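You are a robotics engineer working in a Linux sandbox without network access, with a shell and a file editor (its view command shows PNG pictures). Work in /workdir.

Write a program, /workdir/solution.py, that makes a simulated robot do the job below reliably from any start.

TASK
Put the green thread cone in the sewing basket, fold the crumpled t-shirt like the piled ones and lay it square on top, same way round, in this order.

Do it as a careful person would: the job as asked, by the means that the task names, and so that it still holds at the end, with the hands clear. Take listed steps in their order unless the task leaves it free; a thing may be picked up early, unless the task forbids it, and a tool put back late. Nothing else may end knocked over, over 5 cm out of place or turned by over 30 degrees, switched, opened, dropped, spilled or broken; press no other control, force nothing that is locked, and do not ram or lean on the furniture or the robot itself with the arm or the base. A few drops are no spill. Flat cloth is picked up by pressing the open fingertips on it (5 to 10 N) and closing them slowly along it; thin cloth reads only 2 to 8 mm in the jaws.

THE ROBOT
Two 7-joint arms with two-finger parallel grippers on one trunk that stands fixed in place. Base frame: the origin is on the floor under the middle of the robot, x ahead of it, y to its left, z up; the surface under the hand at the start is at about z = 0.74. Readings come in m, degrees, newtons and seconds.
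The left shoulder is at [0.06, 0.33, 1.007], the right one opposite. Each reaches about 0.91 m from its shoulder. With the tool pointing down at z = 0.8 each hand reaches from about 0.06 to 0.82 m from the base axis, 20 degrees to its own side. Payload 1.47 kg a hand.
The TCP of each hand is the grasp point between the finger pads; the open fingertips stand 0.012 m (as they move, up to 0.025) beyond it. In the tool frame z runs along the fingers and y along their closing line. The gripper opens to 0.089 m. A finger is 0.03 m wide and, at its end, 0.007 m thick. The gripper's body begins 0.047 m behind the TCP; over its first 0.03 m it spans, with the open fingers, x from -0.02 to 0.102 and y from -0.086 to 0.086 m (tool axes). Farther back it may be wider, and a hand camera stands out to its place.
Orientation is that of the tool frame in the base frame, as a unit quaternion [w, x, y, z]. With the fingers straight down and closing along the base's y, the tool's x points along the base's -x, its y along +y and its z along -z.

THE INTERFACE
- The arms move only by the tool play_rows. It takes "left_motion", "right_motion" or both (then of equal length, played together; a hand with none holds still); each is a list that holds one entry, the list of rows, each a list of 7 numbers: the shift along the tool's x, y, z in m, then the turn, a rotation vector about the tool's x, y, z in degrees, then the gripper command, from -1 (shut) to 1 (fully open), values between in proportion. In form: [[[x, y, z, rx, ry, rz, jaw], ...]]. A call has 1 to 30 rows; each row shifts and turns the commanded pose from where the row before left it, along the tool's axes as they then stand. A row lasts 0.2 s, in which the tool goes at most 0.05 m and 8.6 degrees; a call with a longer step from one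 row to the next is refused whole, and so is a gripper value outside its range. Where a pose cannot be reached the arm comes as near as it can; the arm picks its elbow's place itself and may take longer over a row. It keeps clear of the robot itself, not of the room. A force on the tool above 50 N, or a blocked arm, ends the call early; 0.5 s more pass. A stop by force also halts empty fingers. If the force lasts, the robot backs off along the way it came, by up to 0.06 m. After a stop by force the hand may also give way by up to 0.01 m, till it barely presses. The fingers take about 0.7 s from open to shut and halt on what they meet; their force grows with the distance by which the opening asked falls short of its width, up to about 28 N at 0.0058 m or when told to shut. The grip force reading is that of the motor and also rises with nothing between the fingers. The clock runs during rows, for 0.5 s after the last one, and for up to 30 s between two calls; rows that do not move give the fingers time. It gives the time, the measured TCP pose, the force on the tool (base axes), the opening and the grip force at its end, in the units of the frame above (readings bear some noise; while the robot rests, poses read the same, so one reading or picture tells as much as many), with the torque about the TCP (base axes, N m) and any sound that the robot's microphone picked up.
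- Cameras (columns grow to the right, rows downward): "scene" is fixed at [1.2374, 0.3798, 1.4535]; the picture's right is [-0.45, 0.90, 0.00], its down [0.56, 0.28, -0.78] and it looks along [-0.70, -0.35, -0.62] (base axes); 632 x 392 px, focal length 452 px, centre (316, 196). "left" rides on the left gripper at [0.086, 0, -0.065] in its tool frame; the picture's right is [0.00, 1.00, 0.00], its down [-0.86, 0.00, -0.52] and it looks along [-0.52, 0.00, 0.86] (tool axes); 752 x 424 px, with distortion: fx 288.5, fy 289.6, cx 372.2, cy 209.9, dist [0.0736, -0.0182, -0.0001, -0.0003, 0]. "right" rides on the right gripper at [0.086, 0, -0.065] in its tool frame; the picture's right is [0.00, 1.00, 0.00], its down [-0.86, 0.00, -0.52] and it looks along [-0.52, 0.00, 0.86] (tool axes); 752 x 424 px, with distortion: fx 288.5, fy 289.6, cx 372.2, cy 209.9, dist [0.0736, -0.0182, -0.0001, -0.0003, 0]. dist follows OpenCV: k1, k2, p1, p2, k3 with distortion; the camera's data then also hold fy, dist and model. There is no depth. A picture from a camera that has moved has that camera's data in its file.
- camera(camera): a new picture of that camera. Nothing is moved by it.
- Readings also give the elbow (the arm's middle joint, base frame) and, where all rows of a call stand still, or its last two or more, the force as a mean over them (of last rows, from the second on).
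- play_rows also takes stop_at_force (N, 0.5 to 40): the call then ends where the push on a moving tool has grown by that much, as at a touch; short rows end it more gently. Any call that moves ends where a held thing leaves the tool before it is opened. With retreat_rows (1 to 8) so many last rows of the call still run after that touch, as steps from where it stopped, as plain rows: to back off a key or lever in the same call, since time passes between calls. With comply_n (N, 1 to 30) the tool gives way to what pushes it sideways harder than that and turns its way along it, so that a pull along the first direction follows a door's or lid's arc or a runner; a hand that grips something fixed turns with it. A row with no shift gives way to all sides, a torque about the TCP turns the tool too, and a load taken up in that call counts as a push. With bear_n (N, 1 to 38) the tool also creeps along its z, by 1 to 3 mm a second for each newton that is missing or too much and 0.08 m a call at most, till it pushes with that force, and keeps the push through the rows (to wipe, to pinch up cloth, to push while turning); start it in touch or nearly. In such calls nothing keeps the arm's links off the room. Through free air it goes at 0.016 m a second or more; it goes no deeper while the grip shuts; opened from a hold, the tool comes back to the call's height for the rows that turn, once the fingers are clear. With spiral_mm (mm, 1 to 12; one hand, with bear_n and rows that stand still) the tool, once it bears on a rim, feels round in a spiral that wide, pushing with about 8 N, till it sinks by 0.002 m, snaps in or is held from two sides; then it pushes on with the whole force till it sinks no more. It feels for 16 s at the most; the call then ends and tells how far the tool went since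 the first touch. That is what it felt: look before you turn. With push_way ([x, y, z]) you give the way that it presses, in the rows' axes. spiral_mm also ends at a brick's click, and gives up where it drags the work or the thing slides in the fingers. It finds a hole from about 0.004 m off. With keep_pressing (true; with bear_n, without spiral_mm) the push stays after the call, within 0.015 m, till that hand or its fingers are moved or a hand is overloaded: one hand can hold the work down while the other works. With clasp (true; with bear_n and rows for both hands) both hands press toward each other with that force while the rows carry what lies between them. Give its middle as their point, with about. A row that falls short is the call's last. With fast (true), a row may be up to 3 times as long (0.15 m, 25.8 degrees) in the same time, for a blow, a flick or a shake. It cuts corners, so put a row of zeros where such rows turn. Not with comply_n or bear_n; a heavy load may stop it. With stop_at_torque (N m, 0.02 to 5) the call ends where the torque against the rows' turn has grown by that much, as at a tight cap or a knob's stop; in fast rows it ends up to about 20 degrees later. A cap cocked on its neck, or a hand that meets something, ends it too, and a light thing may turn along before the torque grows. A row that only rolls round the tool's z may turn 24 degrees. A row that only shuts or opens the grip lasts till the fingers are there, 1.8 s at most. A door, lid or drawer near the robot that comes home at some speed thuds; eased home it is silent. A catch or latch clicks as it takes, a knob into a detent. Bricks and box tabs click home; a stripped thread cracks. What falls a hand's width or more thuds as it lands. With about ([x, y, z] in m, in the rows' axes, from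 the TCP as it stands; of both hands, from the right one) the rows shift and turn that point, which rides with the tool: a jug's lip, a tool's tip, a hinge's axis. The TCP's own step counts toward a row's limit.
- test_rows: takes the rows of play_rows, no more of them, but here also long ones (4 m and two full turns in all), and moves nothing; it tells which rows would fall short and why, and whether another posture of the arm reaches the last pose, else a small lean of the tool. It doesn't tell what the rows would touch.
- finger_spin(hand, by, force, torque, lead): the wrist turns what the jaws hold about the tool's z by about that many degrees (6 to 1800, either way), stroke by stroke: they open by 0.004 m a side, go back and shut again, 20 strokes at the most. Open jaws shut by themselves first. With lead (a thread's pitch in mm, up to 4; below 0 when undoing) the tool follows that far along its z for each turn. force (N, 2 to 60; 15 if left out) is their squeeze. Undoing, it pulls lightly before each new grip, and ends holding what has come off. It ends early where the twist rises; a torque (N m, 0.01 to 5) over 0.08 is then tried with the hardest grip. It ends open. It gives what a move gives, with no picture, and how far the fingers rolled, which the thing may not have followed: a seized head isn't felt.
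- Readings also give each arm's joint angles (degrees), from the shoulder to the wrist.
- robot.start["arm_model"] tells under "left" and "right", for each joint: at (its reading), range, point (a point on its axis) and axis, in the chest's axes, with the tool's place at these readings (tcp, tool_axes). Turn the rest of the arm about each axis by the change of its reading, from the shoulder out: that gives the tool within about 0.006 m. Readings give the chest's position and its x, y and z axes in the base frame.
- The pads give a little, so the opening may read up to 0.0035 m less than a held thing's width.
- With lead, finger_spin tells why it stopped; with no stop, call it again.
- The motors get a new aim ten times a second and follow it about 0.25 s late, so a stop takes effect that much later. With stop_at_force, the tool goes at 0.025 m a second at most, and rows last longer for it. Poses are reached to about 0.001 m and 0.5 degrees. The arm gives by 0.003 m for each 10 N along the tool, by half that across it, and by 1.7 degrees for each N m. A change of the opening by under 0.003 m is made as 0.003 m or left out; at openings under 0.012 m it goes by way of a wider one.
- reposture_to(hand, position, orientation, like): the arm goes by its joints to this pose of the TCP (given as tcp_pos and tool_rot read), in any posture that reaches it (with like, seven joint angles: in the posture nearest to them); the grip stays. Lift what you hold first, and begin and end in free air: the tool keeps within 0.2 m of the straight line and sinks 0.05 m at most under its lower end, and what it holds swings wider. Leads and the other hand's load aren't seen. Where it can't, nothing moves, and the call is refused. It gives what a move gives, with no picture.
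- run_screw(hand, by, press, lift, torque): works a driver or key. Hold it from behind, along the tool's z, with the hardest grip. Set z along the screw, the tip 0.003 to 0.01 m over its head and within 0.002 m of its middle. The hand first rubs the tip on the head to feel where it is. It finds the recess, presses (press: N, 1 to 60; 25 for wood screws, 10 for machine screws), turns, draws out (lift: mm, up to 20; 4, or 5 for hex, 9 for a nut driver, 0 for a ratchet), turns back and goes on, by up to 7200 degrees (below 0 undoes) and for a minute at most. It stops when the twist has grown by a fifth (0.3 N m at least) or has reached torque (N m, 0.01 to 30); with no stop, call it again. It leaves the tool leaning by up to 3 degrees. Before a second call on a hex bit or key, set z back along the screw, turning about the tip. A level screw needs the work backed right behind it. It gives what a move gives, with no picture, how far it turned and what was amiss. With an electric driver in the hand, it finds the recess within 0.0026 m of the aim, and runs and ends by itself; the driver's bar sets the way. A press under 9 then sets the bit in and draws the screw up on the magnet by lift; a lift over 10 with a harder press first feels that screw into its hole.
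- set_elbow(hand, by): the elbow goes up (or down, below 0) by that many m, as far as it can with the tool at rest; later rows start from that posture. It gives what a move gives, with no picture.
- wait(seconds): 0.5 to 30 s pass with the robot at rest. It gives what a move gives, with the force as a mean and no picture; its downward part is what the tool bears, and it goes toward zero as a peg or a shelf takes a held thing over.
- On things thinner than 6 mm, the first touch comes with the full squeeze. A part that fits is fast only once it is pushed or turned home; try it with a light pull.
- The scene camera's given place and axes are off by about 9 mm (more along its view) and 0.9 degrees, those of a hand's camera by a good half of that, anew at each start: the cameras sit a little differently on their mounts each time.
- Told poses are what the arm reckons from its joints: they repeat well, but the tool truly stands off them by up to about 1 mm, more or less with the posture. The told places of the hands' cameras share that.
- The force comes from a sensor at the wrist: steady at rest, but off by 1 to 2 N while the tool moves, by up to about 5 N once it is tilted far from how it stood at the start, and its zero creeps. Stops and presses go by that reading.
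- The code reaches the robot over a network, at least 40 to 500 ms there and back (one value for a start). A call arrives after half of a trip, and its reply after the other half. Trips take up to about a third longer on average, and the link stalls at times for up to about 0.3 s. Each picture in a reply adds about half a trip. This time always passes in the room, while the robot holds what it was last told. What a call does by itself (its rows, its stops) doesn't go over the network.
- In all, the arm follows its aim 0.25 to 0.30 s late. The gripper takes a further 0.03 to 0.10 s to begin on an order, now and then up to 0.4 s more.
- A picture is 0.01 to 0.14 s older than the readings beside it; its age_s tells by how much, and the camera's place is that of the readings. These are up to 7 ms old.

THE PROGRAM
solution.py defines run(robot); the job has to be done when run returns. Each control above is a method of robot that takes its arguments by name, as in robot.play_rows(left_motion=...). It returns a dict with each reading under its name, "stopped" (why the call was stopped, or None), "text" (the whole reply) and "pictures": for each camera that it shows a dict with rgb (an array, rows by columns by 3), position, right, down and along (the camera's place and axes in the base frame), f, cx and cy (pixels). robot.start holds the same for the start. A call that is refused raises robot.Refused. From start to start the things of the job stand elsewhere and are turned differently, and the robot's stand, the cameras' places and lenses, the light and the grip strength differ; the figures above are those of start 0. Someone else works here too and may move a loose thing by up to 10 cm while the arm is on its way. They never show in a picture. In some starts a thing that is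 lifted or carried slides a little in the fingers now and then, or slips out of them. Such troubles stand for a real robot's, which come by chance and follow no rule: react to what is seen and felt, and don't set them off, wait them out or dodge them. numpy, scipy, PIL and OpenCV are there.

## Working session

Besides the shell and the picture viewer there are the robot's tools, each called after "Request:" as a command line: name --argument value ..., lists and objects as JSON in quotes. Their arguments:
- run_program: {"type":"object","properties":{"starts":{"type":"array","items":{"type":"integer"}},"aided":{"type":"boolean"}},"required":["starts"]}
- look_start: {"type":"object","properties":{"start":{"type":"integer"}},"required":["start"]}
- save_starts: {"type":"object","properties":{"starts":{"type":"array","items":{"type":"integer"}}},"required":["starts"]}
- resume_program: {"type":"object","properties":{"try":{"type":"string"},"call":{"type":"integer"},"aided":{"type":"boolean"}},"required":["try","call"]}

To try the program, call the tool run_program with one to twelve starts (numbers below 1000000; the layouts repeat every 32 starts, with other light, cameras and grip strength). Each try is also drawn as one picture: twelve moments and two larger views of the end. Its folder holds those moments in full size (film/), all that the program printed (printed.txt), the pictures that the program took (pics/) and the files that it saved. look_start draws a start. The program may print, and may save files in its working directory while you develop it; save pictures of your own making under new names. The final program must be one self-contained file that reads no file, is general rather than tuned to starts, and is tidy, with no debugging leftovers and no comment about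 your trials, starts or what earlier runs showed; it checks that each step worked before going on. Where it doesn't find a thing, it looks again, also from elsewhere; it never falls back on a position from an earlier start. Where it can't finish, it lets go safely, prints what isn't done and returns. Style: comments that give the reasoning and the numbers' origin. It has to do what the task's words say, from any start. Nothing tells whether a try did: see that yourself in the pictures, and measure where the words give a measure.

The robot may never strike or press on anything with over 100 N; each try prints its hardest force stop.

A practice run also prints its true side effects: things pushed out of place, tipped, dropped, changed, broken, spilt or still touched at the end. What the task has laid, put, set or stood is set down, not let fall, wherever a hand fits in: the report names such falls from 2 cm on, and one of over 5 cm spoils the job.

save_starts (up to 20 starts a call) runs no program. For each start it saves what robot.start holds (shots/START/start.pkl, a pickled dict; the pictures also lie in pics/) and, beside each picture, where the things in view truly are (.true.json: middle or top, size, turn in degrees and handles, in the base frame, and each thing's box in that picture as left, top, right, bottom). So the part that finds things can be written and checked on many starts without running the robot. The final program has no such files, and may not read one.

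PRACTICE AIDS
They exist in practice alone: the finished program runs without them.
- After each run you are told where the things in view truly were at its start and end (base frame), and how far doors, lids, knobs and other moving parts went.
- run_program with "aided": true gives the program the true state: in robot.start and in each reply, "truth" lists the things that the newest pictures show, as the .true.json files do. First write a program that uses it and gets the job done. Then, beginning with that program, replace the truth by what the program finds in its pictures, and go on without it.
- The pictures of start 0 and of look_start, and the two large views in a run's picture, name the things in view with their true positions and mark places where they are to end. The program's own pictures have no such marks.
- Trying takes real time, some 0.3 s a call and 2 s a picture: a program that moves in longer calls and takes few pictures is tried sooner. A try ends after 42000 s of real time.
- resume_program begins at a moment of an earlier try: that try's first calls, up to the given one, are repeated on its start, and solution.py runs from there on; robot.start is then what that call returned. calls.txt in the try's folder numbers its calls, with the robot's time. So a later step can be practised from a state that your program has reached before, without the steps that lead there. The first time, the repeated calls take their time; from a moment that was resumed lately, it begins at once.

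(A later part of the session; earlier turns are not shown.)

```bash
cd /workdir; cat src/h_stack.py
```

```text
# -------------------------------------------------------------------- piling

# The folded shirt is taken this far in from the collar's end: over the hem, and one pinch's depth on.
BITE = SHORT + 0.034
# Squeezed, the folded shirt is about 0.01 m thick; a hold on its upper leaf alone reads under 0.004 m in the jaws.
BOTH_LEAVES, ONE_LEAF = 0.0095, 0.004


def swung(frame, shift, turn, share=1.0):
    """A frame part of the way along the circular arc that shifts and turns it by so much."""
    half = np.radians(turn) / 2
    length = np.sin(share * half) / np.sin(half) if abs(turn) > 0.1 else share
    return Frame(frame.origin + length * Frame((0, 0), turn * (share - 1) / 2).turned(shift), frame.angle + share * turn)


class Stacker:
    """Lays the folded shirt on the pile, face up.

    That takes both hands, for in one it hangs in pleats. Where the left arm does not reach the pile, the pile
    is slid nearer first and back to its place afterwards."""

    def __init__(self, bench):
        self.bench, self.arms = bench, bench.arms
        self.home = None                  # the pile's own place, while it is away from it
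        self.loaded = False               # whether the shirt has been put on it

    def see_pile(self):
        bench = self.bench
        if not any(bench.see_pile(bench.look("right", bench.pile.centre, distance)) for distance in (0.45, 0.6, 0.7)):
            raise Trouble("the pile is not to be seen")

    # ---- sliding the pile

    def push_path(self, goal):
        """Hand poses that push the pile toward a frame (None if there are none), and the frame that they take it to.

        Two fingertips side by side steer it like a barrow, as long as the line of the push runs between them."""
        bench, pile = self.bench, self.bench.pile
        start, shift = pile.frame, goal.origin - pile.centre
        length = np.linalg.norm(shift)
        turn = np.clip(wrap(goal.angle - start.angle), -180 * length, 180 * length)
        way = heading(shift) - turn / 2 - start.angle
        faces = sorted((0, 90, 180, 270), key=lambda face: abs(wrap(way - face)))[:2]
        for face, gap in itertools.product(faces, (0.075, 0.045)):
            slant = np.clip(wrap(way - face), -25, 25)       # within the fingers' friction
            push = direction(start.angle + face + slant + turn / 2)
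            push *= push @ shift
            depth = (pile.width if face % 180 else pile.length) / 2
            # To turn it, the push has to pass its middle by its radius of gyration (0.08 m) squared over the arc's radius.
            aside = -depth * np.tan(np.radians(slant)) - 0.08 ** 2 * np.radians(turn) / max(length, 0.01)

            def at(share, off, height):
                frame = swung(start, push, turn, share)
                frame = Frame(frame.origin, frame.angle + face)
                xy = frame.place((-depth - 0.016 - off, np.clip(aside, -0.04, 0.04)))
                plain = 180.0 + heading(pile.centre - SHOULDER["right"][:2])
                yaw = plain + wrap(start.angle + face - plain) + share * turn
                s = within_reach("right", pose(xy, bench.table + height, yaw, 15 * frame.up, gap))
                return changed(s, z=s[Z] + finger_drop(s) - 0.002)

            path = [at(0, 0.025, 0.1), at(0, 0.025, 0.0), *(at(k, 0, 0.0) for k in np.linspace(0, 1, 7)),
                    at(1, 0.02, 0.003), at(1, 0.03, 0.12)]
            # Both fingertips have to be low enough for the lowest shirt, and the fingers must not lean over the top one.
            if (np.linalg.norm(push) > 0.01 and all(0.19 < span("right", s) < 0.635 and yaw_strain("right", s) < 155 for s in path)
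                    and max(finger_drop(s) for s in path[1:-1]) < 0.018
                    and min(s[LEAN] @ direction(s[YAW]) for s in path[1:-1]) > -10):
                return path, swung(start, push, turn)
        return None, start

    def slide(self, goal):
        bench, arms = self.bench, self.arms
        path, end = self.push_path(goal)
        if path is None:
            raise Trouble("the pile can't be pushed that way")
        bench.go_alone("right", path[0])
        arms.move(step=0.02, right=[changed(path[1], z=path[1][Z] + 0.06)])
        if arms.move(touch=6.0, right=[path[1]]) and arms.at["right"][Z] > path[1][Z] + 0.012:
            raise Trouble("the fingers met something beside the pile")
        arms.move(step=0.012, turn=3.0, right=path[2:-2])
        bench.pile = bench.pile.moved(end)
        arms.move(step=0.025, right=path[-2:])

    def awkwardness(self, frame):
        """How ill the hands would get at a pile: stretched to its far corners, or crowded over its near ones."""
        far = np.array([dist(frame.place((0.07, SIDE[h] * 0.07)), SHOULDER[h][:2]) for h in HANDS])
        near = [self.held(frame, -0.13, self.bench.pile_top + height, 0.07) for height in (0.1, 0.2)]
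        room = min(gap_between(*(arm_balls(h, poses[h]) for h in HANDS)) for poses in near)
        # 0.8 m from its shoulder a hand leans by 35 degrees. Nearer than x = 0.28 m the left arm crosses the trunk.
        return (3.0 * np.maximum(far - 0.8, 0.0).sum() + 10.0 * max(0.0, 0.01 - room)
                + 1.5 * max(0.0, 0.28 - near[0]["left"][0]))

    def places(self):
        """Where the pile and, beside it, the folded shirt had best lie."""
        bench, pile, options = self.bench, self.bench.pile, []
        x = max(bench.edge + 0.18, 0.57)

        def beside(outline):
            """The y of an outline's points abreast of the shirt."""
            points = sampled(outline, 0.02)[0]
            return points[abs(points[:, 0] - x) < 0.16, 1]

        basket = beside(bench.basket).min(initial=0.4)
        for length, slant, bend in itertools.product(np.arange(0.0, 0.35, 0.02), range(-20, 21, 10), range(-150, 151, 50)):
            turn = bend * length
            frame = swung(pile.frame, length * direction(pile.frame.angle + 90 + slant + turn / 2), turn)
            outline = pile.moved(frame).outline
            # Turning, the shirt sweeps a circle of 0.15 m.
            low, high = beside(outline).max(initial=-0.4) + 0.155, basket - 0.155
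            y = np.clip(0.0, low, high) if low < high else (low + high) / 2
            cost = (self.awkwardness(frame) + 0.06 * (length > 0) + 0.5 * length + 0.0007 * (abs(slant) + abs(turn))
                    + 0.0007 * abs(frame.angle) + 4 * max(0.0, low - high) + 0.5 * abs(y))
            if length == 0 or outline[:, 0].min() > bench.edge + 0.01:
                options.append((cost, length, frame, np.array([x, y])))
        return next((frame, spot) for _, length, frame, spot in sorted(options, key=lambda option: option[0])
                    if length == 0 or dist(self.push_path(frame)[1].origin, frame.origin) < 0.01)

    def on_pile(self, rgb):
        """The outline, in a map, of the pile with what lies on it."""
        found = patches(rgb, YELLOW, 0.02)
        if not found:
            raise Trouble("the pile is not to be seen")
        return min(found, key=lambda outline: dist(middle(outline), self.bench.pile.centre))

    def is_home(self, within, degrees):
        frame = self.bench.pile.frame
        return self.home is None or (dist(frame.origin, self.home.origin) < within
                                     and abs(wrap(frame.angle - self.home.angle)) < degrees)

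    def put_back(self):
        """Slide the pile back to where it was found: to within half of the 0.05 m and 30 degrees that are allowed."""
        bench = self.bench
        for _ in range(4):
            if self.is_home(0.022, 15) or self.push_path(self.home)[0] is None:
                break
            # How the shirt lies on the pile is measured first; from it the pile's place is known afterwards.
            before = self.stack_frame()
            on_pile = bench.pile.frame.local(before.origin), before.angle - bench.pile.frame.angle
            try:
                self.slide(self.home)
            except Trouble:
                bench.let_go()
            after = self.stack_frame()
            angle = after.angle - on_pile[1]
            bench.pile = bench.pile.moved(Frame(after.origin - Frame((0, 0), angle).turned(on_pile[0]), angle))
        if not self.is_home(0.04, 25):
            raise Trouble("the pile is not back in its place")

    def stack_frame(self):
        bench, angle = self.bench, self.bench.pile.frame.angle
        # The outline is that of the rounded edges, at about half of the folded shirt's height.
        rgb = bench.look("right", bench.pile.centre, 0.5).map(bench.pile_top + 0.012)
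        centre, way, _, _ = box_around(self.on_pile(rgb))
        return Frame(centre, angle + wrap(4 * (heading(way) - angle)) / 4)

    # ---- the shirt

    def spin(self, packet, spot):
        """Turn the folded shirt about on the table, under two fingertips, so that its crease faces away."""
        bench, arms = self.bench, self.arms
        # Facing a little to the left of straight out, it leaves the right wrist some turn to spare.
        goal = Frame(spot, heading(spot - (0.1, -0.06)))
        turn = wrap(goal.angle - packet.frame.angle) + 180.0
        centre = packet.frame.place((packet.length / 2 - 0.01, 0))
        # Both fingertips bear only if the hand stands upright, here and at the goal.
        hand = min(("right", "left"), key=lambda h: max(SPAN_MAX, *(span(h, pose(xy, bench.table, 180.0)) for xy in (centre, spot))))
        s = within_reach(hand, pose(centre, bench.table + 0.07, 180.0, gap=OPEN))
        s[YAW] += azimuth(hand, s) - turn / 2
        bench.go_alone(hand, s)
        arms.move(**{hand: [changed(s, z=bench.table + 0.025)]})
        if not arms.move(touch=4.0, **{hand: [changed(s, z=bench.table - 0.02)]}):
            raise Trouble("the fingers did not meet the folded shirt")
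        s = arms.at[hand]
        arms.move(turn=6.0, step=0.02, **{hand: [changed(s, yaw=s[YAW] + turn, xy=goal.place((0.01, 0)), lean=(0, 0))]})
        arms.move(**{hand: [changed(arms.at[hand], z=bench.table + 0.1)]})
        return Frame(goal.place((packet.length / 2, 0)), goal.angle + 180.0)

    def held(self, frame, along, height, half, lean=0.0, gap=0.0):
        """Poses for both hands either side of a frame, closing along it, their lowest corners at a height.

        Both cameras point to the right, and the hands lean apart a little to make room for the left one."""
        found = {}
        for hand in HANDS:
            s = within_reach(hand, pose(frame.place((along, SIDE[hand] * half)), height, frame.angle + 90.0,
                                        lean * frame.up - 6 * SIDE[hand] * frame.left, gap))
            found[hand] = changed(s, z=height + finger_drop(s) - tip_retreat(gap))
        return found

    def take(self, packet):
        """Pinch both corners of the open end through both leaves, and lift them. Returns whether that worked.

        The far finger pins them. The hand tips so that the near one stays on the table as it sweeps in: if that
        is as little as 0.003 m up, it passes over the thin shoulder seam."""
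        bench, arms = self.bench, self.arms
        end = Frame(packet.frame.place((packet.length, 0)), packet.frame.angle + 180.0)
        half = max(packet.width / 2 - 0.019, 0.07)
        sweep = [self.held(end, BITE - gap / 2, bench.table - 0.0015, half,
                           min(np.degrees(np.arcsin(BOTH_LEAVES / (gap + 0.007))), 14.0), gap)
                 for gap in np.linspace(OPEN - 0.001, 0.012, 10)]
        bench.go(**{h: changed(s, z=s[Z] + 0.04) for h, s in sweep[0].items()})
        bench.press(**sweep[0])
        shut = {h: changed(s, z=s[Z] + 0.002, gap=0.0) for h, s in sweep[-1].items()}
        bench.through(*sweep[1:], shut, step=0.007)
        bench.through(self.held(end, BITE + 0.015, bench.table + 0.07, half, 12.0), step=0.02)
        if min(arms.width(hand) for hand in HANDS) > ONE_LEAF:
            return True
        bench.through({h: changed(s, z=s[Z] + 0.008) for h, s in shut.items()}, step=0.02)
        bench.release(*HANDS)
        return False

    def lay(self, packet):
        """Lift the shirt till it hangs, crease down, and turn it over on to the pile, from the near end to the far one."""
        bench, arms, pile = self.bench, self.arms, self.bench.pile
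        left, right = (arms.at[hand][XY] for hand in HANDS)
        here, half = Frame((left + right) / 2, heading(left - right) - 90.0), dist(left, right) / 2
        drop, top = packet.length - BITE, bench.pile_top
        # Where the pinch is to come down. On the pile the crease rolls up tighter, and the shirt is 0.02 m shorter.
        last = (packet.length - 0.022) / 2 - BITE + 0.007
        crease, high = last - drop, top + drop + 0.025
        bench.through(self.held(here, 0.05, bench.table + 0.15, half, 5.0), self.held(here, 0.1, high, half),
                      self.held(pile.frame, crease - 0.025, high, half), step=0.03)
        if min(arms.width(hand) for hand in HANDS) < ONE_LEAF:
            raise Trouble("the shirt slipped out of a hand")
        # The crease is drawn over the pile's near edge, which keeps the shirt taut. The arc is a little flat, so
        # that it is not dragged on, and ends with the pinch just resting on the pile.
        self.loaded = True
        bench.through(*(self.held(pile.frame, crease + drop * np.sin(np.radians(swing)),
                                  top + 0.018 + 0.84 * drop * np.cos(np.radians(swing)), half, -swing / 6)
                        for swing in (0, 25, 50, 70, 90)), step=0.02)
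        # Let go, the pinched end stands up; the fingers behind it stroke it down, barely touching the rest.
        with suppress(Trouble):
            bench.through(*(self.held(pile.frame, last + on, top + height, half, lean, 0.035) for on, height, lean in
                            ((0.011, 0.018, -10), (0.011, 0.018, -10), (0.04, 0.012, 8), (0.06, 0.012, 8))), step=0.01)
        bench.release(*HANDS)

    def touch(self, s):
        """Lower the right hand from a pose over the pile till it bears lightly. Returns by how much it sank."""
        bench, arms = self.bench, self.arms
        bench.go_alone("right", s)
        if not arms.move(touch=3.0, right=[changed(s, z=bench.pile_top - 0.02)]):
            raise Trouble("the fingers did not meet the pile")
        return s[Z] - arms.at["right"][Z]

    def feel_pile(self):
        """The strokes that follow have to clear the pile by a few mm, and the camera's height is not that good."""
        bench, frame = self.bench, self.bench.pile.frame
        yaw = yaws_closing_along("right", frame.origin, frame.up)[0]
        s = within_reach("right", pose(frame.origin, bench.pile_top + 0.03, yaw, gap=0.012))
        bench.pile_top = s[Z] - self.touch(s) - finger_drop(s)

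    def smooth(self, aside, slant):
        """Stroke the collar's end flat, on either side of the neck, from the middle of the pile on.

        As the jaws open, one fingertip stays put and holds the shirt, so the other can't drag it off the pile.
        For that it has to bear the load: the hand tips till the moving one is a few mm higher."""
        bench, pile = self.bench, self.bench.pile
        for side in (1, -1):
            frame = Frame(pile.frame.place((0.003, aside * side)), pile.frame.angle + slant * side)
            yaw = yaws_closing_along("right", frame.origin, frame.up)[0]
            path = []
            for gap, higher in np.linspace((0.025, 0.005), (OPEN, 0.002), 12):
                lean = np.degrees(np.arcsin(higher / (gap + 0.007))) * frame.up
                s = within_reach("right", pose(frame.origin, bench.pile_top + 0.04, yaw, lean, gap))
                _, closing, down = axes(s).T
                s[:3] += closing * np.sign(closing[:2] @ frame.up) * (gap / 2 + 0.007) + down * tip_retreat(gap)
                path.append(s)
            # The arm gives by 0.003 m for 10 N, so 0.002 m past the first touch makes a firm press.
            sunk = self.touch(path[0]) + 0.002
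            path = [changed(s, z=s[Z] - sunk) for s in path]
            self.arms.move(right=[path[0], *path])

    def fault(self):
        """What is amiss with the shirt on the pile, or None."""
        bench, pile, frame = self.bench, self.bench.pile, self.bench.pile.frame
        views = [bench.look("right", frame.place((0.02, 0)) + (0, y), 0.47) for y in (0.1, 0.0, -0.1)]
        heights, rgb = relief(views, pile.centre, np.arange(bench.table - 0.004, bench.pile_level + 0.08, 0.002))
        outline = self.on_pile(rgb)
        dot = mark_on(rgb, outline, RED, 15)
        if dot is None or unit(dot - words_on(rgb, outline)) @ frame.up < 0.8:
            return "the shirt is not the same way round as the pile"
        # Its own edges don't show against the pile's, but its print tells where they are. They may be 0.025 m off.
        if ((abs(frame.local(dot) - frame.local(pile.dot)) > (0.028, 0.02)).any()
                or (abs(frame.local(outline)) - (pile.length / 2, pile.width / 2)).max() > 0.026):
            return "the shirt does not lie square on the pile"
        # Smooth, it is about 0.035 m thick, and thinner at the collar; a pleat or a curled end adds 0.01 m or more.
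        for along, length, thickest in ((0.0, pile.length - 0.03, 0.051), (0.065, 0.06, 0.043)):
            zone = heights[filled(rectangle(frame.place((along, 0)), frame.up, length, pile.width - 0.04))]
            if np.percentile(zone, 95) - bench.pile_level > thickest:
                return "the shirt does not lie smooth"
        return None

    def fetch_pile(self, place):
        """Bring the pile to about where both hands reach it."""
        bench = self.bench
        for _ in range(3):
            if dist(place.origin, bench.pile.centre) > 0.015:
                self.home = self.home or bench.pile.frame
                self.slide(place)
            self.see_pile()
            if self.awkwardness(bench.pile.frame) < self.awkwardness(place) + 0.2:
                return
        raise Trouble("the pile could not be brought within reach of both hands")

    def run(self, packet):
        bench = self.bench
        # Where the shirt lies against the pile, the two are not told apart; the pile is seen again once it has room.
        bench.see_pile(bench.look("right", bench.pile.centre, 0.45))
        place, spot = self.places()
        frame = self.spin(packet, spot)
        self.fetch_pile(place)
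        self.feel_pile()
        for _ in range(3):
            packet = bench.look_at_packet(frame)
            if self.take(packet):
                break
        else:
            raise Trouble("the hands got no hold of the folded shirt")
        self.lay(packet)
        for aside, slant in ((0.035, 20), (0.06, 0)):
            with suppress(Trouble):
                self.smooth(aside, slant)
            fault = self.fault()
            if fault is None:
                return
        raise Trouble(fault)

    def take_off(self):
        """Lift a badly laid shirt off the pile, and let it down in a heap on the free side of the table."""
        bench, arms = self.bench, self.arms
        # Its collar is where it is loosest, so that is where a pinch holds best.
        for along in (0.06, 0.0, -0.06):
            grips = bench.grips("right", bench.pile.frame.place((along, 0)), bench.pile.frame.up, 0.05, bench.pile_top, 90)
            if not grips:
                continue
            bench.go_alone("right", bench.raised("right", grips[0][1]))
            if bench.pinch({"right": grips[0][1]}):
                x, y = bench.hem_line() + 0.17, (bench.pile.outline[:, 1].max() + bench.basket[:, 1].min()) / 2
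                path = [changed(arms.at["right"], z=bench.table + 0.3), pose((x, y), bench.table + 0.5, 180.0, (20, 0)),
                        pose((x, y), bench.table + 0.06, 180.0)]
                arms.move(right=[within_reach("right", s) for s in path])
            bench.release("right")
            if bench.cloth_in(bench.look("right", bench.centre, 0.64)):
                self.loaded = False
                return
        raise Trouble("the shirt could not be taken off the pile again")


# ------------------------------------------------------------------- the job

def pile_shirt(bench, stacker):
    """Spread, fold and pile the shirt; when a step goes wrong, begin again."""
    for rounds_left in reversed(range(4)):
        try:
            if stacker.loaded:
                stacker.take_off()
            stacker.put_back()
            return stacker.run(Folder(bench, Spreader(bench).run()).run())
        except Trouble:
            if not rounds_left or bench.arms.time > LAST_ROUND:
                raise
            bench.let_go()


def run(robot):
    bench = Bench(robot)
    stacker = Stacker(bench)
    try:
        bench.survey()
        for step in (ConeJob(bench).run, lambda: pile_shirt(bench, stacker), stacker.put_back):
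            try:
                step()
            except Trouble as trouble:
                print("Not done:", trouble)
                bench.let_go()
    except Trouble as trouble:
        print("Nothing is done:", trouble)
    bench.let_go()
```

```bash
cd /workdir; ls runs/028_start38 | head -50; cat dev/aid.py | head -150; cat dev/fl.py; cat dev/variants.py | head -30
```

```text
005_survey.pkl
008_survey.pkl
011_calibrate.pkl
014_calibrate.pkl
017_calibrate.pkl
020_calibrate.pkl
023_calibrate.pkl
026_calibrate.pkl
029_calibrate.pkl
032_calibrate.pkl
036_survey.pkl
039_run.pkl
042_find.pkl
046_find.pkl
049_find.pkl
052_carry.pkl
057_follow_basket.pkl
064_find.pkl
068_find.pkl
071_run.pkl
075_run.pkl
086_run.pkl
098_run.pkl
110_run.pkl
122_change_hands.pkl
130_run.pkl
142_run.pkl
155_run.pkl
165_change_hands.pkl
178_run.pkl
190_run.pkl
202_run.pkl
215_fold_sides.pkl
227_run.pkl
239_look_at_packet.pkl
243_run.pkl
261_see_pile.pkl
268_look_at_packet.pkl
282_fault.pkl
285_fault.pkl
289_fault.pkl
300_fault.pkl
303_fault.pkl
306_fault.pkl
309_stack_frame.pkl
318_stack_frame.pkl
calls.txt
film
film.png
log.txt


# ---- development only
import pickle, time, sys
STARTS = {0: [0.4229, 0.1881, 1.0064], 1: [0.4008, 0.2316, 1.0875], 2: [0.4634, 0.3403, 1.0649], 3: [0.429, 0.1727, 1.0275], 4: [0.4471, 0.1191, 1.02], 5: [0.4415, 0.1383, 1.0484], 6: [0.3639, 0.1447, 1.1001], 7: [0.4097, 0.2157, 1.0776], 8: [0.3759, 0.2706, 1.0668], 9: [0.4031, 0.2278, 1.0805], 10: [0.4786, 0.3463, 1.0396], 11: [0.4926, 0.4005, 1.0634], 12: [0.4458, 0.1242, 1.0285], 13: [0.395, 0.2418, 1.1045], 14: [0.4441, 0.1297, 0.9952], 15: [0.4159, 0.2031, 1.0649], 16: [0.4027, 0.2282, 1.038], 17: [0.4164, 0.2017, 1.0438], 18: [0.446, 0.1243, 0.9993], 19: [0.5328, 0.0913, 1.0197], 20: [0.4339, 0.1612, 1.0258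], 21: [0.4484, 0.1149, 1.0575], 22: [0.4597, 0.053, 1.0097], 23: [0.4797, 0.3523, 1.0806], 24: [0.3678, 0.1334, 1.0809], 25: [0.4547, 0.0861, 1.0265], 26: [0.5057, 0.4333, 1.0519], 27: [0.4327, 0.3914, 1.0019], 28: [0.4342, 0.1582, 1.0634], 29: [0.3712, 0.2766, 1.0846], 30: [0.3953, 0.3588, 1.061], 31: [0.458, 0.4666, 1.1038]}
def which(robot):
    return min(STARTS, key=lambda s: np.linalg.norm(np.array(STARTS[s]) - robot.start['left_tcp_pos']))
_log = open('log.txt', 'a')
def log(*a):
    print(*a, file=_log, flush=True)
LIMIT = [900]
class Enough(BaseException): pass
class Spy:
    def __init__(self, robot):
        self.r = robot; self.start = robot.start; self.Refused = robot.Refused; self.truth = robot.start.get('truth'); self.n = 0; self.k = 0
    def __getattr__(self, name):
        f = getattr(self.r, name)
        def call(**k):
            t0 = time.time(); self.n += 1
            try:
                r = f(**k)
            except self.r.Refused as e:
                log(self.n, name, 'REFUSED', e); raise
            if r.get('truth'): self.truth = r['truth']
            if r.get('time', 0) > LIMIT[0]: log('TIME LIMIT'); raise Enough()
            fr = sys._getframe(1)
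            while fr.f_code.co_name in ('move', 'order', 'picture', 'feasible', 'reset', 'view', 'go', 'look', 'through', 'look_at_cloth', 'travel', '<dictcomp>', '<listcomp>', '<genexpr>'): fr = fr.f_back
            tag = '%d %s %s:%d' % (self.n, name[:4], fr.f_code.co_name, fr.f_lineno)
            if name == 'test_rows':
                'short' in r['text'] and log(tag, r['text'][:300].replace('\n', ' | '))
            elif name == 'camera':
                self.k += 1
                fn = '%03d_%s' % (self.n, fr.f_code.co_name)
                pickle.dump((r['pictures'][k['camera']], self.truth, {a: b for a, b in r.items() if a != 'pictures'}, state()), open(fn + '.pkl', 'wb'))
                log(tag, k['camera'], [(t['own_corners'], t['neck'], t['lies_open'], t['top_z']) for t in self.truth or [] if t['name'] == 'yellow t-shirt'])
            else:
                hs = [h for h in HANDS if h + '_motion' in k or k.get('hand') == h]
                log(tag, 't=%.1f r=%.0f' % (r['time'], time.time() - t0), *['%s%s F%s w%.4f j%s' % (h[0], np.round(r[h + '_tcp_pos'], 3), np.round(r[h + '_force'], 1), r[h + '_gripper_width'], np.round(r[h + '_joint angles']).astype(int)) for h in hs],
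                    *['\n   !! ' + l[:200] for l in r['text'].splitlines() if 'out of reach' in l or 'stopped' in l or 'sound' in l or 'heard' in l])
            return r
        return call
    def thing(self, name):
        return [t for t in self.truth if t['name'] == name]
    def corners(self):
        return np.array(self.thing('yellow t-shirt')[0]['own_corners'])

BENCH = []
def state():
    if not BENCH: return None
    d = {k: v for k, v in BENCH[0].__dict__.items() if k != 'arms'}
    if d['pile']: p = d['pile']; d['pile'] = dict(centre=p.centre, up=p.frame.up, length=p.length, width=p.width, dot=p.dot, outline=p.outline)
    d['at'] = dict(BENCH[0].arms.at)
    return d
def _trouble(self, *a):
    Exception.__init__(self, *a); f = sys._getframe(1)
    f.f_back.f_code.co_name in ('arcs', '<listcomp>') and 'arcs' in (f.f_back.f_code.co_name, f.f_back.f_back.f_code.co_name) or log('   TROUBLE', *a, f.f_code.co_name, f.f_back.f_code.co_name, f.f_back.f_back.f_code.co_name)
Trouble.__init__ = _trouble
def _wrap(cls, name, after):
    f = getattr(cls, name)
    def g(self, *a, **k):
        r = f(self, *a, **k); after(self, r, *a, **k); return r
    setattr(cls, name, g)
_wrap(Bench, '__init__', lambda s, r, *a: BENCH.append(s))
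_wrap(Bench, 'survey', lambda s, r: log('   SURVEY', {k: (np.round(v, 4).tolist() if not isinstance(v, dict) else {a: np.round(b, 4).tolist() for a, b in v.items()}) for k, v in state().items() if k != 'at'}))
_wrap(Fit, '__init__', lambda s, r, c, *a: log('   FIT score %.2f hem %d sleeves %d area %.3f angle %.0f face_up %s' % (s.score(s.frame), s.shows_hem(), s.shows_sleeves(), area(c.outline), wrap(s.frame.angle), s.face_up()), s.frame.origin.round(3)))
_wrap(Band, '__init__', lambda s, r, *a: log('   BAND', s.frame.origin.round(3), '%.1f length %.3f width %.3f bulge %.3f' % (s.frame.angle, s.length, s.width, s.bulge)))
_wrap(Fit, 'side_edge', lambda s, r, *a: log('   EDGE', a[0], len(r), len(r) and np.percentile(r, [0, 10, 50, 90, 100]).round(3)))
_wrap(Stacker, 'places', lambda s, r: log('   PLACES', s.bench.pile.centre.round(3), round(s.bench.pile.frame.angle), '->', r[0].origin.round(3), round(r[0].angle), r[1].round(3), 'awk %.2f' % s.awkwardness(r[0])))
_wrap(Stacker, 'slide', lambda s, r, g: log('   SLID', s.bench.pile.centre.round(3), round(s.bench.pile.frame.angle), 'goal', g.origin.round(3), round(g.angle)))
_wrap(Stacker, 'stack_frame', lambda s, r: log('   STACK', r.origin.round(3), round(r.angle)))
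_wrap(Bench, 'see_pile', lambda s, r, v: r and log('   PILE', s.pile.centre.round(3), '%.1f %.3f %.3f' % (s.pile.frame.angle, s.pile.length, s.pile.width)))
_wrap(Bench, 'best_pair', lambda s, r, o: log('   PAIR', [len(v) for v in o.values()], r and (round(r[0]), [(p[0][3:6].round().tolist(), p[-1][3:6].round().tolist()) for p in r[1].values()])))
_wrap(Spreader, 'take', lambda s, r, h: log('   TAKE', h.kind, r, [c.xy.round(3) for c in h.corners]))
_run = run
def run(robot):
    log('layout', which(robot))
    try: _run(Spy(robot))
    except Enough: print('time limit')
# usage: fl.py run starts... : every inspection (stereo triple) of the stack as picture + height map, and the last top view
import sys,pickle,glob,os,time
exec(''.join(open(f).read() for f in sorted(glob.glob('src/[a-d]_*.py'))))
rows=[]; N=int(os.environ.get('N',3))
def crop(m,fr,sc=1.3):
    r,c=np.mgrid[:int(160*sc),:int(136*sc)]
    xy=fr.place(np.stack([0.16-r*CELL/sc,0.136-c*CELL/sc],-1))
    return cv2.remap(m,to_cell(xy).astype(np.float32),None,cv2.INTER_LINEAR)
for n in sys.argv[2:]:
    fs=sorted(glob.glob(f'runs/{sys.argv[1]}_start{n}/*_fault.pkl')); row=[]
    for i in range(0,len(fs)-2,3):
        P=[pickle.load(open(f,'rb')) for f in fs[i:i+3]]; st=P[0][3]; q=st['pile']; pile=Pile(Frame(q['centre'],heading(q['up'])),q['length'],q['width'],q['dot']); fr=pile.frame
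        lv=st['pile_level']
        h,rgb=relief([View(p[0],st['fix']['right']) for p in P],pile.centre,np.arange(0.736,lv+0.08,0.002))
        o=min(patches(rgb,YELLOW,0.02),key=lambda o:dist(middle(o),pile.centre)); dot=mark_on(rgb,o,RED,15)
        loc=fr.local(o); far=h[filled(rectangle(fr.place((0.065,0)),fr.up,0.06,pile.width-0.04))]-lv; al=h[filled(rectangle(fr.origin,fr.up,pile.length-0.03,pile.width-0.04))]-lv
        print(n,i//3,'u %.3f %.3f v %.3f %.3f'%(loc[:,0].min()+pile.length/2,loc[:,0].max()-pile.length/2,loc[:,1].min()+pile.width/2,loc[:,1].max()-pile.width/2),
          'dot',dot is not None and (fr.local(dot)-fr.local(pile.dot)).round(3),'far',np.percentile(far,[50,95]).round(3),'all',np.percentile(al,[50,95]).round(3))
        col=cv2.applyColorMap(np.clip((h-lv+0.015)/0.07*255,0,255).astype(np.uint8),cv2.COLORMAP_JET)
        a,b=crop(rgb[:,:,::-1].copy(),fr),crop(col,fr); cv2.putText(a,'%s/%d'%(n,i//3),(2,11),0,0.42,(0,0,0),1,cv2.LINE_AA); row+=[a,b]
    row=row[-2*N:]; rows.append(np.hstack((row+[row[0]*0]*2*N)[:2*N]))
if os.environ.get('TWO'):
    rows+=[rows[0]*0]*(len(rows)%2); rows=[np.hstack(rows[i:i+2]) for i in range(0,len(rows),2)]
cv2.imwrite('dev/v.png',np.vstack(rows))
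LIMIT[0] = 1150
_wrap(Stacker, 'take', lambda s, r, p: log('   HELD', r, [s.arms.width(h) for h in HANDS]))
_wrap(Stacker, 'feel_pile', lambda s, r: log('   FELT %.4f level %.4f' % (s.bench.pile_top, s.bench.pile_level)))
_wrap(Stacker, 'touch', lambda s, r, f: log('   TOUCH', s.arms.at['right'].round(4)))
_wrap(Stacker, 'fault', lambda s, r: log('   FAULT', r))
_lay = Stacker.lay
def _lay2(s, p):
    _lay(s, p); s.fault()
Stacker.lay = _lay2
```

```bash
cd /workdir; ls shots | head -40; cat shots/2/pics/*scene*.true.json 2>/dev/null | head -80 || ls shots/2
```

```text
0
1
10
11
12
13
14
15
16
17
18
19
2
20
21
22
23
24
25
26
27
28
29
3
30
31
4
5
6
7
8
9
{"time_s": 0.0, "things": [{"name": "green thread cone", "centre": [0.435, 0.011, 0.783], "size": [0.048, 0.048, 0.086], "yaw": -67.0, "tilt": 0, "foot_top_z": [0.74, 0.826], "box": [272, 132, 287, 160]}, {"name": "tee basket", "top": [0.699, 0.488, 0.744], "size": [0.132, 0.172], "yaw": -102.0}, {"name": "yellow t-shirt", "centre": [0.592, 0.036, 0.764], "corners": [[0.648, 0.144, 0.767], [0.545, 0.156, 0.752], [0.53, -0.051, 0.751], [0.651, -0.066, 0.741]], "top_z": 0.808, "own_corners": [[0.597, 0.066, 0.741], [0.577, 0.05, 0.741], [0.593, -0.019, 0.741], [0.524, 0.083, 0.747]], "lies_open": 0.23, "neck": [0.647, 0.011, 0.75], "box": [211, 154, 288, 211]}, {"name": "folded yellow t-shirt", "centre": [0.597, -0.295, 0.771], "size": [0.189, 0.229, 0.021], "yaw": -107.0, "tilt": 0, "foot_top_z": [0.761, 0.782], "box": [141, 110, 218, 157]}, {"name": "folded yellow t-shirt", "centre": [0.604, -0.305, 0.75], "size": [0.189, 0.229, 0.021], "yaw": -110.0, "tilt": 0, "foot_top_z": [0.738, 0.762], "box": [141, 137, 216, 161]}, {"name": "sewing basket", "centre": [0.699, 0.488, 0.765], "size": [0.14, 0.18, 0.05], "yaw": -102.0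, "tilt": 0, "foot_top_z": [0.74, 0.79], "box": [299, 254, 396, 348]}]}
```

```bash
cd /workdir; for n in 38 51 52 61 62 40 46 53 59 43 55 42; do echo "== $n"; grep -E "PILE|BAND" runs/028_start$n/log.txt | tail -5; done; N=1 TWO=1 python3 dev/fl.py 028 38 51 52 61 62 40 46 53 59 43 55 42
```

```text
== 38
   BAND [ 0.342 -0.006] 0.7 length 0.434 width 0.180 bulge 0.004
   BAND [ 0.519 -0.007] 1.4 length 0.241 width 0.182 bulge 0.003
   PILE [ 0.571 -0.429] 1.4 0.219 0.182
   PILE [ 0.536 -0.355] 16.3 0.219 0.182
   BAND [0.688 0.011] -176.9 length 0.240 width 0.183 bulge 0.004
== 51
   BAND [ 0.341 -0.04 ] -9.8 length 0.438 width 0.187 bulge 0.004
   BAND [ 0.467 -0.059] -11.3 length 0.255 width 0.191 bulge 0.007
   PILE [ 0.544 -0.544] -4.1 0.219 0.183
   PILE [ 0.485 -0.397] 14.0 0.218 0.180
   BAND [ 0.692 -0.028] 176.5 length 0.253 width 0.192 bulge 0.003
== 52
   BAND [0.343 0.003] -14.1 length 0.436 width 0.179 bulge 0.004
   BAND [ 0.482 -0.036] -13.2 length 0.240 width 0.183 bulge 0.003
   PILE [ 0.49  -0.501] 1.4 0.219 0.183
   PILE [ 0.469 -0.4  ] 19.3 0.219 0.181
   BAND [ 0.686 -0.002] 179.9 length 0.239 width 0.186 bulge 0.004
== 61
   BAND [0.341 0.029] 13.4 length 0.429 width 0.186 bulge 0.004
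   BAND [0.466 0.06 ] 11.7 length 0.241 width 0.187 bulge 0.006
   PILE [ 0.643 -0.251] -12.1 0.219 0.184
   PILE [ 0.639 -0.191] 0.0 0.218 0.182
   BAND [0.686 0.083] -170.0 length 0.236 width 0.190 bulge 0.004
== 62
   BAND [0.343 0.011] 14.5 length 0.429 width 0.179 bulge 0.006
   BAND [0.479 0.058] 10.1 length 0.234 width 0.184 bulge 0.003
   PILE [ 0.547 -0.288] 23.0 0.218 0.183
   PILE [ 0.547 -0.288] 23.0 0.218 0.183
   BAND [0.685 0.009] -175.9 length 0.232 width 0.184 bulge 0.004
== 40
   BAND [0.341 0.011] 13.1 length 0.436 width 0.186 bulge 0.003
   BAND [0.473 0.042] 13.2 length 0.243 width 0.188 bulge 0.004
   PILE [ 0.551 -0.289] 21.0 0.220 0.184
   PILE [ 0.551 -0.288] 20.6 0.220 0.184
   BAND [0.687 0.011] -175.8 length 0.242 width 0.187 bulge 0.003
== 46
   PILE [ 0.766 -0.488] 16.9 0.219 0.183
   PILE [ 0.694 -0.266] -11.8 0.226 0.200
   PILE [ 0.685 -0.289] -5.7 0.232 0.185
   PILE [ 0.676 -0.265] 5.3 0.232 0.183
   BAND [ 0.687 -0.001] 179.2 length 0.237 width 0.185 bulge 0.002
== 53
   BAND [ 0.417 -0.003] -3.1 length 0.435 width 0.201 bulge 0.004
   BAND [ 0.519 -0.013] -4.0 length 0.243 width 0.199 bulge 0.004
   PILE [ 0.654 -0.535] -6.8 0.220 0.185
   PILE [ 0.577 -0.337] 20.0 0.223 0.181
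   BAND [0.693 0.003] -178.6 length 0.240 width 0.201 bulge 0.002
== 59
   BAND [0.337 0.068] 12.4 length 0.431 width 0.200 bulge 0.005
   BAND [0.468 0.095] 13.2 length 0.237 width 0.205 bulge 0.003
   PILE [ 0.532 -0.218] 1.4 0.219 0.182
   PILE [ 0.532 -0.219] 1.4 0.219 0.183
   BAND [0.686 0.043] -172.6 length 0.237 width 0.205 bulge 0.004
== 43
   BAND [0.342 0.02 ] -1.1 length 0.435 width 0.188 bulge 0.004
   BAND [0.511 0.018] -1.1 length 0.246 width 0.186 bulge 0.004
   PILE [ 0.446 -0.303] -22.3 0.221 0.185
   PILE [ 0.445 -0.303] -21.8 0.219 0.184
   BAND [ 0.684 -0.003] 180.0 length 0.243 width 0.189 bulge 0.002
== 55
   BAND [ 0.342 -0.003] 13.6 length 0.429 width 0.180 bulge 0.005
   BAND [0.483 0.033] 11.4 length 0.238 width 0.179 bulge 0.006
   PILE [ 0.545 -0.305] -1.4 0.219 0.182
   PILE [ 0.547 -0.307] 0.0 0.218 0.182
   BAND [0.689 0.001] -178.5 length 0.235 width 0.181 bulge 0.005
== 42
   BAND [0.343 0.019] -1.8 length 0.434 width 0.181 bulge 0.003
   BAND [0.515 0.014] -2.1 length 0.244 width 0.181 bulge 0.004
   PILE [ 0.603 -0.354] -17.2 0.220 0.184
   PILE [ 0.585 -0.255] 1.3 0.219 0.182
   BAND [0.692 0.008] -176.7 length 0.242 width 0.182 bulge 0.003
38 0 u -0.012 0.007 v -0.006 0.005 dot [0.008 0.012] far [0.041 0.053] all [0.037 0.049]
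38 1 u 0.001 0.014 v -0.005 0.006 dot [0.008 0.013] far [0.031 0.041] all [0.033 0.041]
51 0 u -0.021 0.002 v -0.007 0.015 dot [ 0.008 -0.   ] far [0.025 0.033] all [0.033 0.051]
51 1 u -0.021 0.010 v -0.007 0.017 dot [ 0.01 -0.  ] far [0.023 0.031] all [0.029 0.047]
52 0 u -0.001 0.006 v -0.005 0.002 dot [0.005 0.002] far [0.036 0.05 ] all [0.036 0.046]
52 1 u 0.002 0.006 v -0.005 0.008 dot [0.008 0.006] far [0.028 0.036] all [0.034 0.038]
61 0 u -0.004 0.008 v -0.010 0.006 dot [0.006 0.004] far [0.037 0.045] all [0.033 0.045]
61 1 u -0.002 0.004 v -0.010 0.006 dot [0.008 0.004] far [0.027 0.037] all [0.031 0.039]
62 0 u 0.002 0.007 v -0.008 0.006 dot [0.01  0.009] far [0.034 0.056] all [0.034 0.046]
62 1 u 0.001 0.009 v -0.009 0.008 dot [0.009 0.007] far [0.03  0.036] all [0.032 0.036]
40 0 u -0.001 0.006 v -0.012 0.009 dot [0.007 0.013] far [0.036 0.048] all [0.034 0.042]
40 1 u 0.003 0.014 v -0.010 0.011 dot [0.017 0.016] far [0.028 0.036] all [0.03  0.036]
46 0 u -0.011 0.006 v -0.008 0.000 dot [0.014 0.001] far [0.043 0.053] all [0.037 0.049]
46 1 u -0.011 0.003 v -0.007 -0.002 dot [0.014 0.001] far [0.031 0.041] all [0.033 0.039]
53 0 u 0.003 0.013 v -0.012 0.011 dot [0.024 0.006] far [0.031 0.037] all [0.031 0.037]
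53 1 u 0.002 0.011 v -0.013 0.011 dot [0.024 0.008] far [0.029 0.033] all [0.031 0.037]
59 0 u -0.007 0.014 v -0.025 0.026 dot [0.02  0.002] far [0.028 0.032] all [0.03  0.036]
59 1 u -0.009 0.020 v -0.023 0.027 dot [0.02  0.002] far [0.024 0.026] all [0.026 0.032]
59 2 u -0.009 0.020 v -0.020 0.025 dot [0.019 0.002] far [0.026 0.03 ] all [0.028 0.036]
43 0 u -0.013 0.007 v -0.016 0.002 dot [0.002 0.001] far [0.029 0.039] all [0.033 0.037]
43 1 u -0.011 0.003 v -0.011 0.004 dot [ 0.003 -0.001] far [0.027 0.031] all [0.031 0.037]
55 0 u -0.004 0.002 v -0.010 0.010 dot [0.026 0.008] far [0.039 0.057] all [0.035 0.051]
55 1 u 0.002 0.030 v -0.010 0.010 dot [0.03  0.008] far [0.029 0.035] all [0.031 0.035]
55 2 u 0.000 0.028 v -0.010 0.012 dot [0.032 0.01 ] far [0.029 0.035] all [0.031 0.035]
55 3 u -0.010 0.006 v -0.010 0.010 dot [0.018 0.008] far [0.035 0.043] all [0.031 0.041]
55 4 u -0.010 0.016 v -0.012 0.012 dot [0.018 0.006] far [0.029 0.031] all [0.029 0.035]
42 0 u -0.004 0.006 v -0.014 0.000 dot [ 0.006 -0.002] far [0.041 0.049] all [0.037 0.045]
42 1 u -0.005 0.008 v -0.018 0.002 dot [ 0.006 -0.002] far [0.031 0.041] all [0.033 0.039]
```

```bash
cd /workdir; cat /tmp/sh.py; ls dev; ls runs | sed 's/_start.*//' | sort | uniq -c | tr '\n' ' '; head -20 runs/028_start51/calls.txt; ls runs/028_start51/pics | head
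```

```text
import sys,pickle,glob,os,re
exec(''.join(open(f).read() for f in sorted(glob.glob('src/[a-h]_*.py'))))
for d in sorted(glob.glob('runs/02[678]_start*')):
    L=open(d+'/log.txt').read().splitlines(); items=[]; cam=None
    for i,l in enumerate(L):
        if ' came ' in l: cam=int(l.split()[0])
        if re.match(r'\s+(FIT|BAND|EDGE)',l): items.append((cam,l))
    for k,(c,l) in enumerate(items):
        if 'EDGE' in l and 'FIT' in items[k-2][1]:
            c,l2=items[k-2]; p=pickle.load(open(glob.glob(d+'/%03d_*.pkl'%c)[0],'rb')); st=p[3]; q=st['pile']
            b=Bench.__new__(Bench); b.__dict__.update(st); b.pile=Pile(Frame(q['centre'],heading(q['up'])),q['length'],q['width'],q['dot'])
            cl=b.cloth_in(View(p[0],st['fix']['right'])); o=np.array(re.search(r'\[([^\]]*)\]',l2).group(1).split(),float); fit=Fit(cl,Frame(o,float(re.search(r'angle (\S+)',l2).group(1))))
            up,ac=fit.frame.local(cl.points).T
            sh=[[up[abs(s*ac-a)<0.004].max() for a in (0.095,0.13)] for s in (1,-1)]
            tips=[abs(fit.frame.local(fit.outermost(s).xy)[1]) for s in (1,-1)]
            nxt=items[k+1][1] if k+1<len(items) and 'BAND' in items[k+1][1] else ''
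            print(d[5:],c,'shoulder',np.round(sh,3).tolist(),'tips',np.round(tips,3),l.split('[')[1].strip(']'),'|',nxt.split('length')[-1])
aid.py
all.sh
build.sh
c1.py
crop.py
dbg.py
ds.pkl
ds.py
e1.py
e2.py
e3.py
e4.py
e5.py
e6.py
e7.py
e8.py
f1.py
f2.py
f3.py
fl.py
h1.py
ik.py
k1.py
k2.py
lay.py
layouts.pkl
lib.py
list.txt
m0.png
m1.png
m1.py
m2.png
m2.py
m3.png
mock.py
mont.py
mp.py
o1.py
pk.py
seq.py
show.py
src_011
src_012
src_021
src_024
src_025
src_026
src_027
st.py
stack.py
t1.py
t2.py
t3.py
t4.py
t5.py
t6.py
truth.pkl
truth.py
v.png
v1.png
v2.png
v3.png
variants.py
x
xb.py
xmock.py
      1 004       1 005       2 006       6 007       8 008       4 009      12 010      12 011      12 012       1 013       1 014       1 015       1 016       1 017       1 018       1 019       1 020       1 021       1 022       1 023       1 024       1 025      12 026      12 027      12 028 1 4.1 s reposture_to
2 8.1 s reposture_to
3 8.2 s test_rows
4 10.2 s play_rows
5 10.3 s camera
6 10.5 s test_rows
7 12.3 s play_rows
8 12.4 s camera
9 12.6 s test_rows
10 14.8 s play_rows
11 14.9 s camera
12 15.0 s test_rows
13 18.0 s play_rows
14 19.3 s reposture_to
15 19.4 s camera
16 19.5 s test_rows
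17 21.6 s play_rows
18 21.6 s camera
19 21.8 s test_rows
20 24.8 s play_rows
000_left.json
000_left.png
000_right.json
000_right.png
000_scene.json
000_scene.png
006_left.json
006_left.png
009_right.json
009_right.png
```

```bash
cd /workdir; sed -i 's/02\[678\]/02[678]/; s/b.__dict__.update(st);/b.pile_top=0.785; b.__dict__.update(st);/' /tmp/sh.py; python3 /tmp/sh.py
```

```text
026_start0 140 shoulder [[0.395, 0.376], [0.408, 0.384]] tips [0.188 0.183] 0.089 0.089 0.091 0.093 0.093 |  0.430 width 0.200 bulge 0.002
026_start0 332 shoulder [[0.407, 0.388], [0.406, 0.388]] tips [0.196 0.196] 0.068 0.081 0.098 0.107 0.11  |  0.431 width 0.181 bulge 0.008
026_start1 171 shoulder [[0.403, 0.387], [0.403, 0.388]] tips [0.189 0.192] 0.089 0.096 0.098 0.1   0.101 |  0.431 width 0.182 bulge 0.004
026_start1 380 shoulder [[0.402, 0.388], [0.404, 0.391]] tips [0.206 0.192] 0.089 0.094 0.103 0.105 0.106 | 
026_start13 237 shoulder [[0.396, 0.385], [0.407, 0.392]] tips [0.19  0.201] 0.088 0.09  0.095 0.097 0.098 |  0.427 width 0.186 bulge 0.008
026_start16 163 shoulder [[0.414, 0.398], [0.402, 0.383]] tips [0.179 0.2  ] 0.093 0.094 0.102 0.105 0.106 |  0.438 width 0.185 bulge 0.007
026_start22 258 shoulder [[0.405, 0.386], [0.408, 0.392]] tips [0.19  0.191] 0.082 0.087 0.092 0.094 0.094 | 
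026_start24 150 shoulder [[0.402, 0.387], [0.399, 0.383]] tips [0.19  0.211] 0.09  0.092 0.095 0.098 0.099 |  0.432 width 0.193 bulge 0.004
026_start24 321 shoulder [[0.39, 0.376], [0.396, 0.379]] tips [0.184 0.188] 0.096 0.098 0.101 0.103 0.104 |  0.421 width 0.178 bulge 0.004
026_start26 235 shoulder [[0.377, 0.364], [0.387, 0.369]] tips [0.189 0.187] 0.061 0.079 0.099 0.102 0.104 |  0.407 width 0.186 bulge 0.012
026_start28 220 shoulder [[0.409, 0.394], [0.408, 0.392]] tips [0.19  0.194] 0.101 0.102 0.104 0.107 0.107 |  0.438 width 0.192 bulge 0.005
026_start3 129 shoulder [[0.407, 0.391], [0.398, 0.389]] tips [0.182 0.227] 0.088 0.091 0.094 0.095 0.096 |  0.432 width 0.185 bulge 0.004
026_start3 332 shoulder [[0.394, 0.381], [0.413, 0.4]] tips [0.194 0.174] 0.085 0.091 0.098 0.1   0.101 |  0.430 width 0.197 bulge 0.006
026_start31 241 shoulder [[0.419, 0.403], [0.404, 0.387]] tips [0.182 0.197] 0.096 0.097 0.1   0.101 0.101 |  0.436 width 0.181 bulge 0.005
026_start9 251 shoulder [[0.408, 0.391], [0.395, 0.381]] tips [0.232 0.189] 0.083 0.086 0.096 0.099 0.099 |  0.430 width 0.188 bulge 0.003
027_start12 131 shoulder [[0.406, 0.394], [0.401, 0.386]] tips [0.191 0.197] 0.085 0.086 0.092 0.093 0.094 |  0.429 width 0.179 bulge 0.003
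027_start14 145 shoulder [[0.4, 0.384], [0.402, 0.387]] tips [0.188 0.198] 0.088 0.089 0.094 0.097 0.097 |  0.429 width 0.187 bulge 0.004
027_start15 197 shoulder [[0.401, 0.386], [0.418, 0.402]] tips [0.186 0.22 ] 0.091 0.091 0.096 0.1   0.1   |  0.431 width 0.182 bulge 0.004
027_start18 147 shoulder [[0.413, 0.396], [0.399, 0.384]] tips [0.19  0.212] 0.073 0.087 0.098 0.1   0.101 |  0.429 width 0.179 bulge 0.005
027_start2 253 shoulder [[0.413, 0.396], [0.399, 0.38]] tips [0.193 0.189] 0.065 0.082 0.104 0.106 0.106 |  0.436 width 0.186 bulge 0.007
027_start22 162 shoulder [[0.41, 0.394], [0.4, 0.383]] tips [0.19  0.194] 0.086 0.087 0.092 0.098 0.099 |  0.429 width 0.179 bulge 0.005
027_start24 249 shoulder [[0.406, 0.389], [0.395, 0.38]] tips [0.179 0.207] 0.089 0.09  0.099 0.105 0.106 |  0.428 width 0.184 bulge 0.008
027_start25 151 shoulder [[0.402, 0.385], [0.413, 0.396]] tips [0.196 0.195] 0.091 0.092 0.093 0.096 0.096 |  0.432 width 0.189 bulge 0.006
027_start26 144 shoulder [[0.399, 0.384], [0.404, 0.391]] tips [0.193 0.203] 0.085 0.092 0.096 0.098 0.098 |  0.431 width 0.186 bulge 0.010
027_start5 151 shoulder [[0.401, 0.387], [0.412, 0.4]] tips [0.207 0.212] 0.088 0.089 0.094 0.099 0.101 |  0.434 width 0.191 bulge 0.005
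027_start8 132 shoulder [[0.404, 0.388], [0.417, 0.403]] tips [0.188 0.248] 0.091 0.092 0.098 0.101 0.101 | 
027_start8 236 shoulder [[0.417, 0.402], [0.407, 0.393]] tips [0.208 0.194] 0.096 0.102 0.104 0.107 0.108 | 
027_start8 368 shoulder [[0.401, 0.384], [0.409, 0.392]] tips [0.199 0.188] 0.088 0.092 0.095 0.099 0.1   |  0.431 width 0.186 bulge 0.009
027_start9 190 shoulder [[0.398, 0.383], [0.406, 0.389]] tips [0.187 0.191] 0.087 0.088 0.091 0.093 0.094 |  0.430 width 0.187 bulge 0.004
028_start38 202 shoulder [[0.407, 0.387], [0.41, 0.395]] tips [0.189 0.176] 0.081 0.088 0.095 0.097 0.098 |  0.434 width 0.180 bulge 0.004
028_start40 177 shoulder [[0.406, 0.391], [0.414, 0.4]] tips [0.189 0.197] 0.093 0.093 0.096 0.098 0.098 |  0.436 width 0.186 bulge 0.003
028_start42 153 shoulder [[0.406, 0.391], [0.413, 0.398]] tips [0.192 0.192] 0.092 0.093 0.094 0.097 0.098 |  0.434 width 0.181 bulge 0.003
028_start43 135 shoulder [[0.414, 0.397], [0.413, 0.396]] tips [0.19  0.196] 0.094 0.095 0.096 0.098 0.099 |  0.435 width 0.188 bulge 0.004
028_start46 153 shoulder [[0.411, 0.394], [0.4, 0.384]] tips [0.195 0.184] 0.082 0.089 0.098 0.101 0.102 |  0.433 width 0.182 bulge 0.003
028_start51 161 shoulder [[0.409, 0.396], [0.41, 0.392]] tips [0.193 0.194] 0.092 0.093 0.095 0.096 0.096 |  0.438 width 0.187 bulge 0.004
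028_start52 134 shoulder [[0.407, 0.393], [0.406, 0.387]] tips [0.195 0.207] 0.086 0.091 0.095 0.096 0.096 |  0.436 width 0.179 bulge 0.004
028_start53 270 shoulder [[0.405, 0.389], [0.408, 0.389]] tips [0.192 0.184] 0.104 0.106 0.116 0.117 0.118 |  0.435 width 0.201 bulge 0.004
028_start55 170 shoulder [[0.403, 0.383], [0.404, 0.39]] tips [0.187 0.195] 0.086 0.087 0.089 0.092 0.094 |  0.430 width 0.179 bulge 0.005
028_start55 367 shoulder [[0.41, 0.395], [0.395, 0.377]] tips [0.184 0.194] 0.084 0.089 0.092 0.096 0.097 |  0.429 width 0.180 bulge 0.005
028_start59 165 shoulder [[0.41, 0.395], [0.403, 0.363]] tips [0.195 0.208] 0.089 0.09  0.094 0.097 0.097 |  0.431 width 0.200 bulge 0.005
028_start61 223 shoulder [[0.392, 0.381], [0.41, 0.392]] tips [0.191 0.199] 0.092 0.092 0.097 0.098 0.098 |  0.429 width 0.186 bulge 0.004
028_start62 195 shoulder [[0.4, 0.385], [0.411, 0.394]] tips [0.183 0.178] 0.091 0.092 0.095 0.1   0.101 |  0.429 width 0.179 bulge 0.006
```

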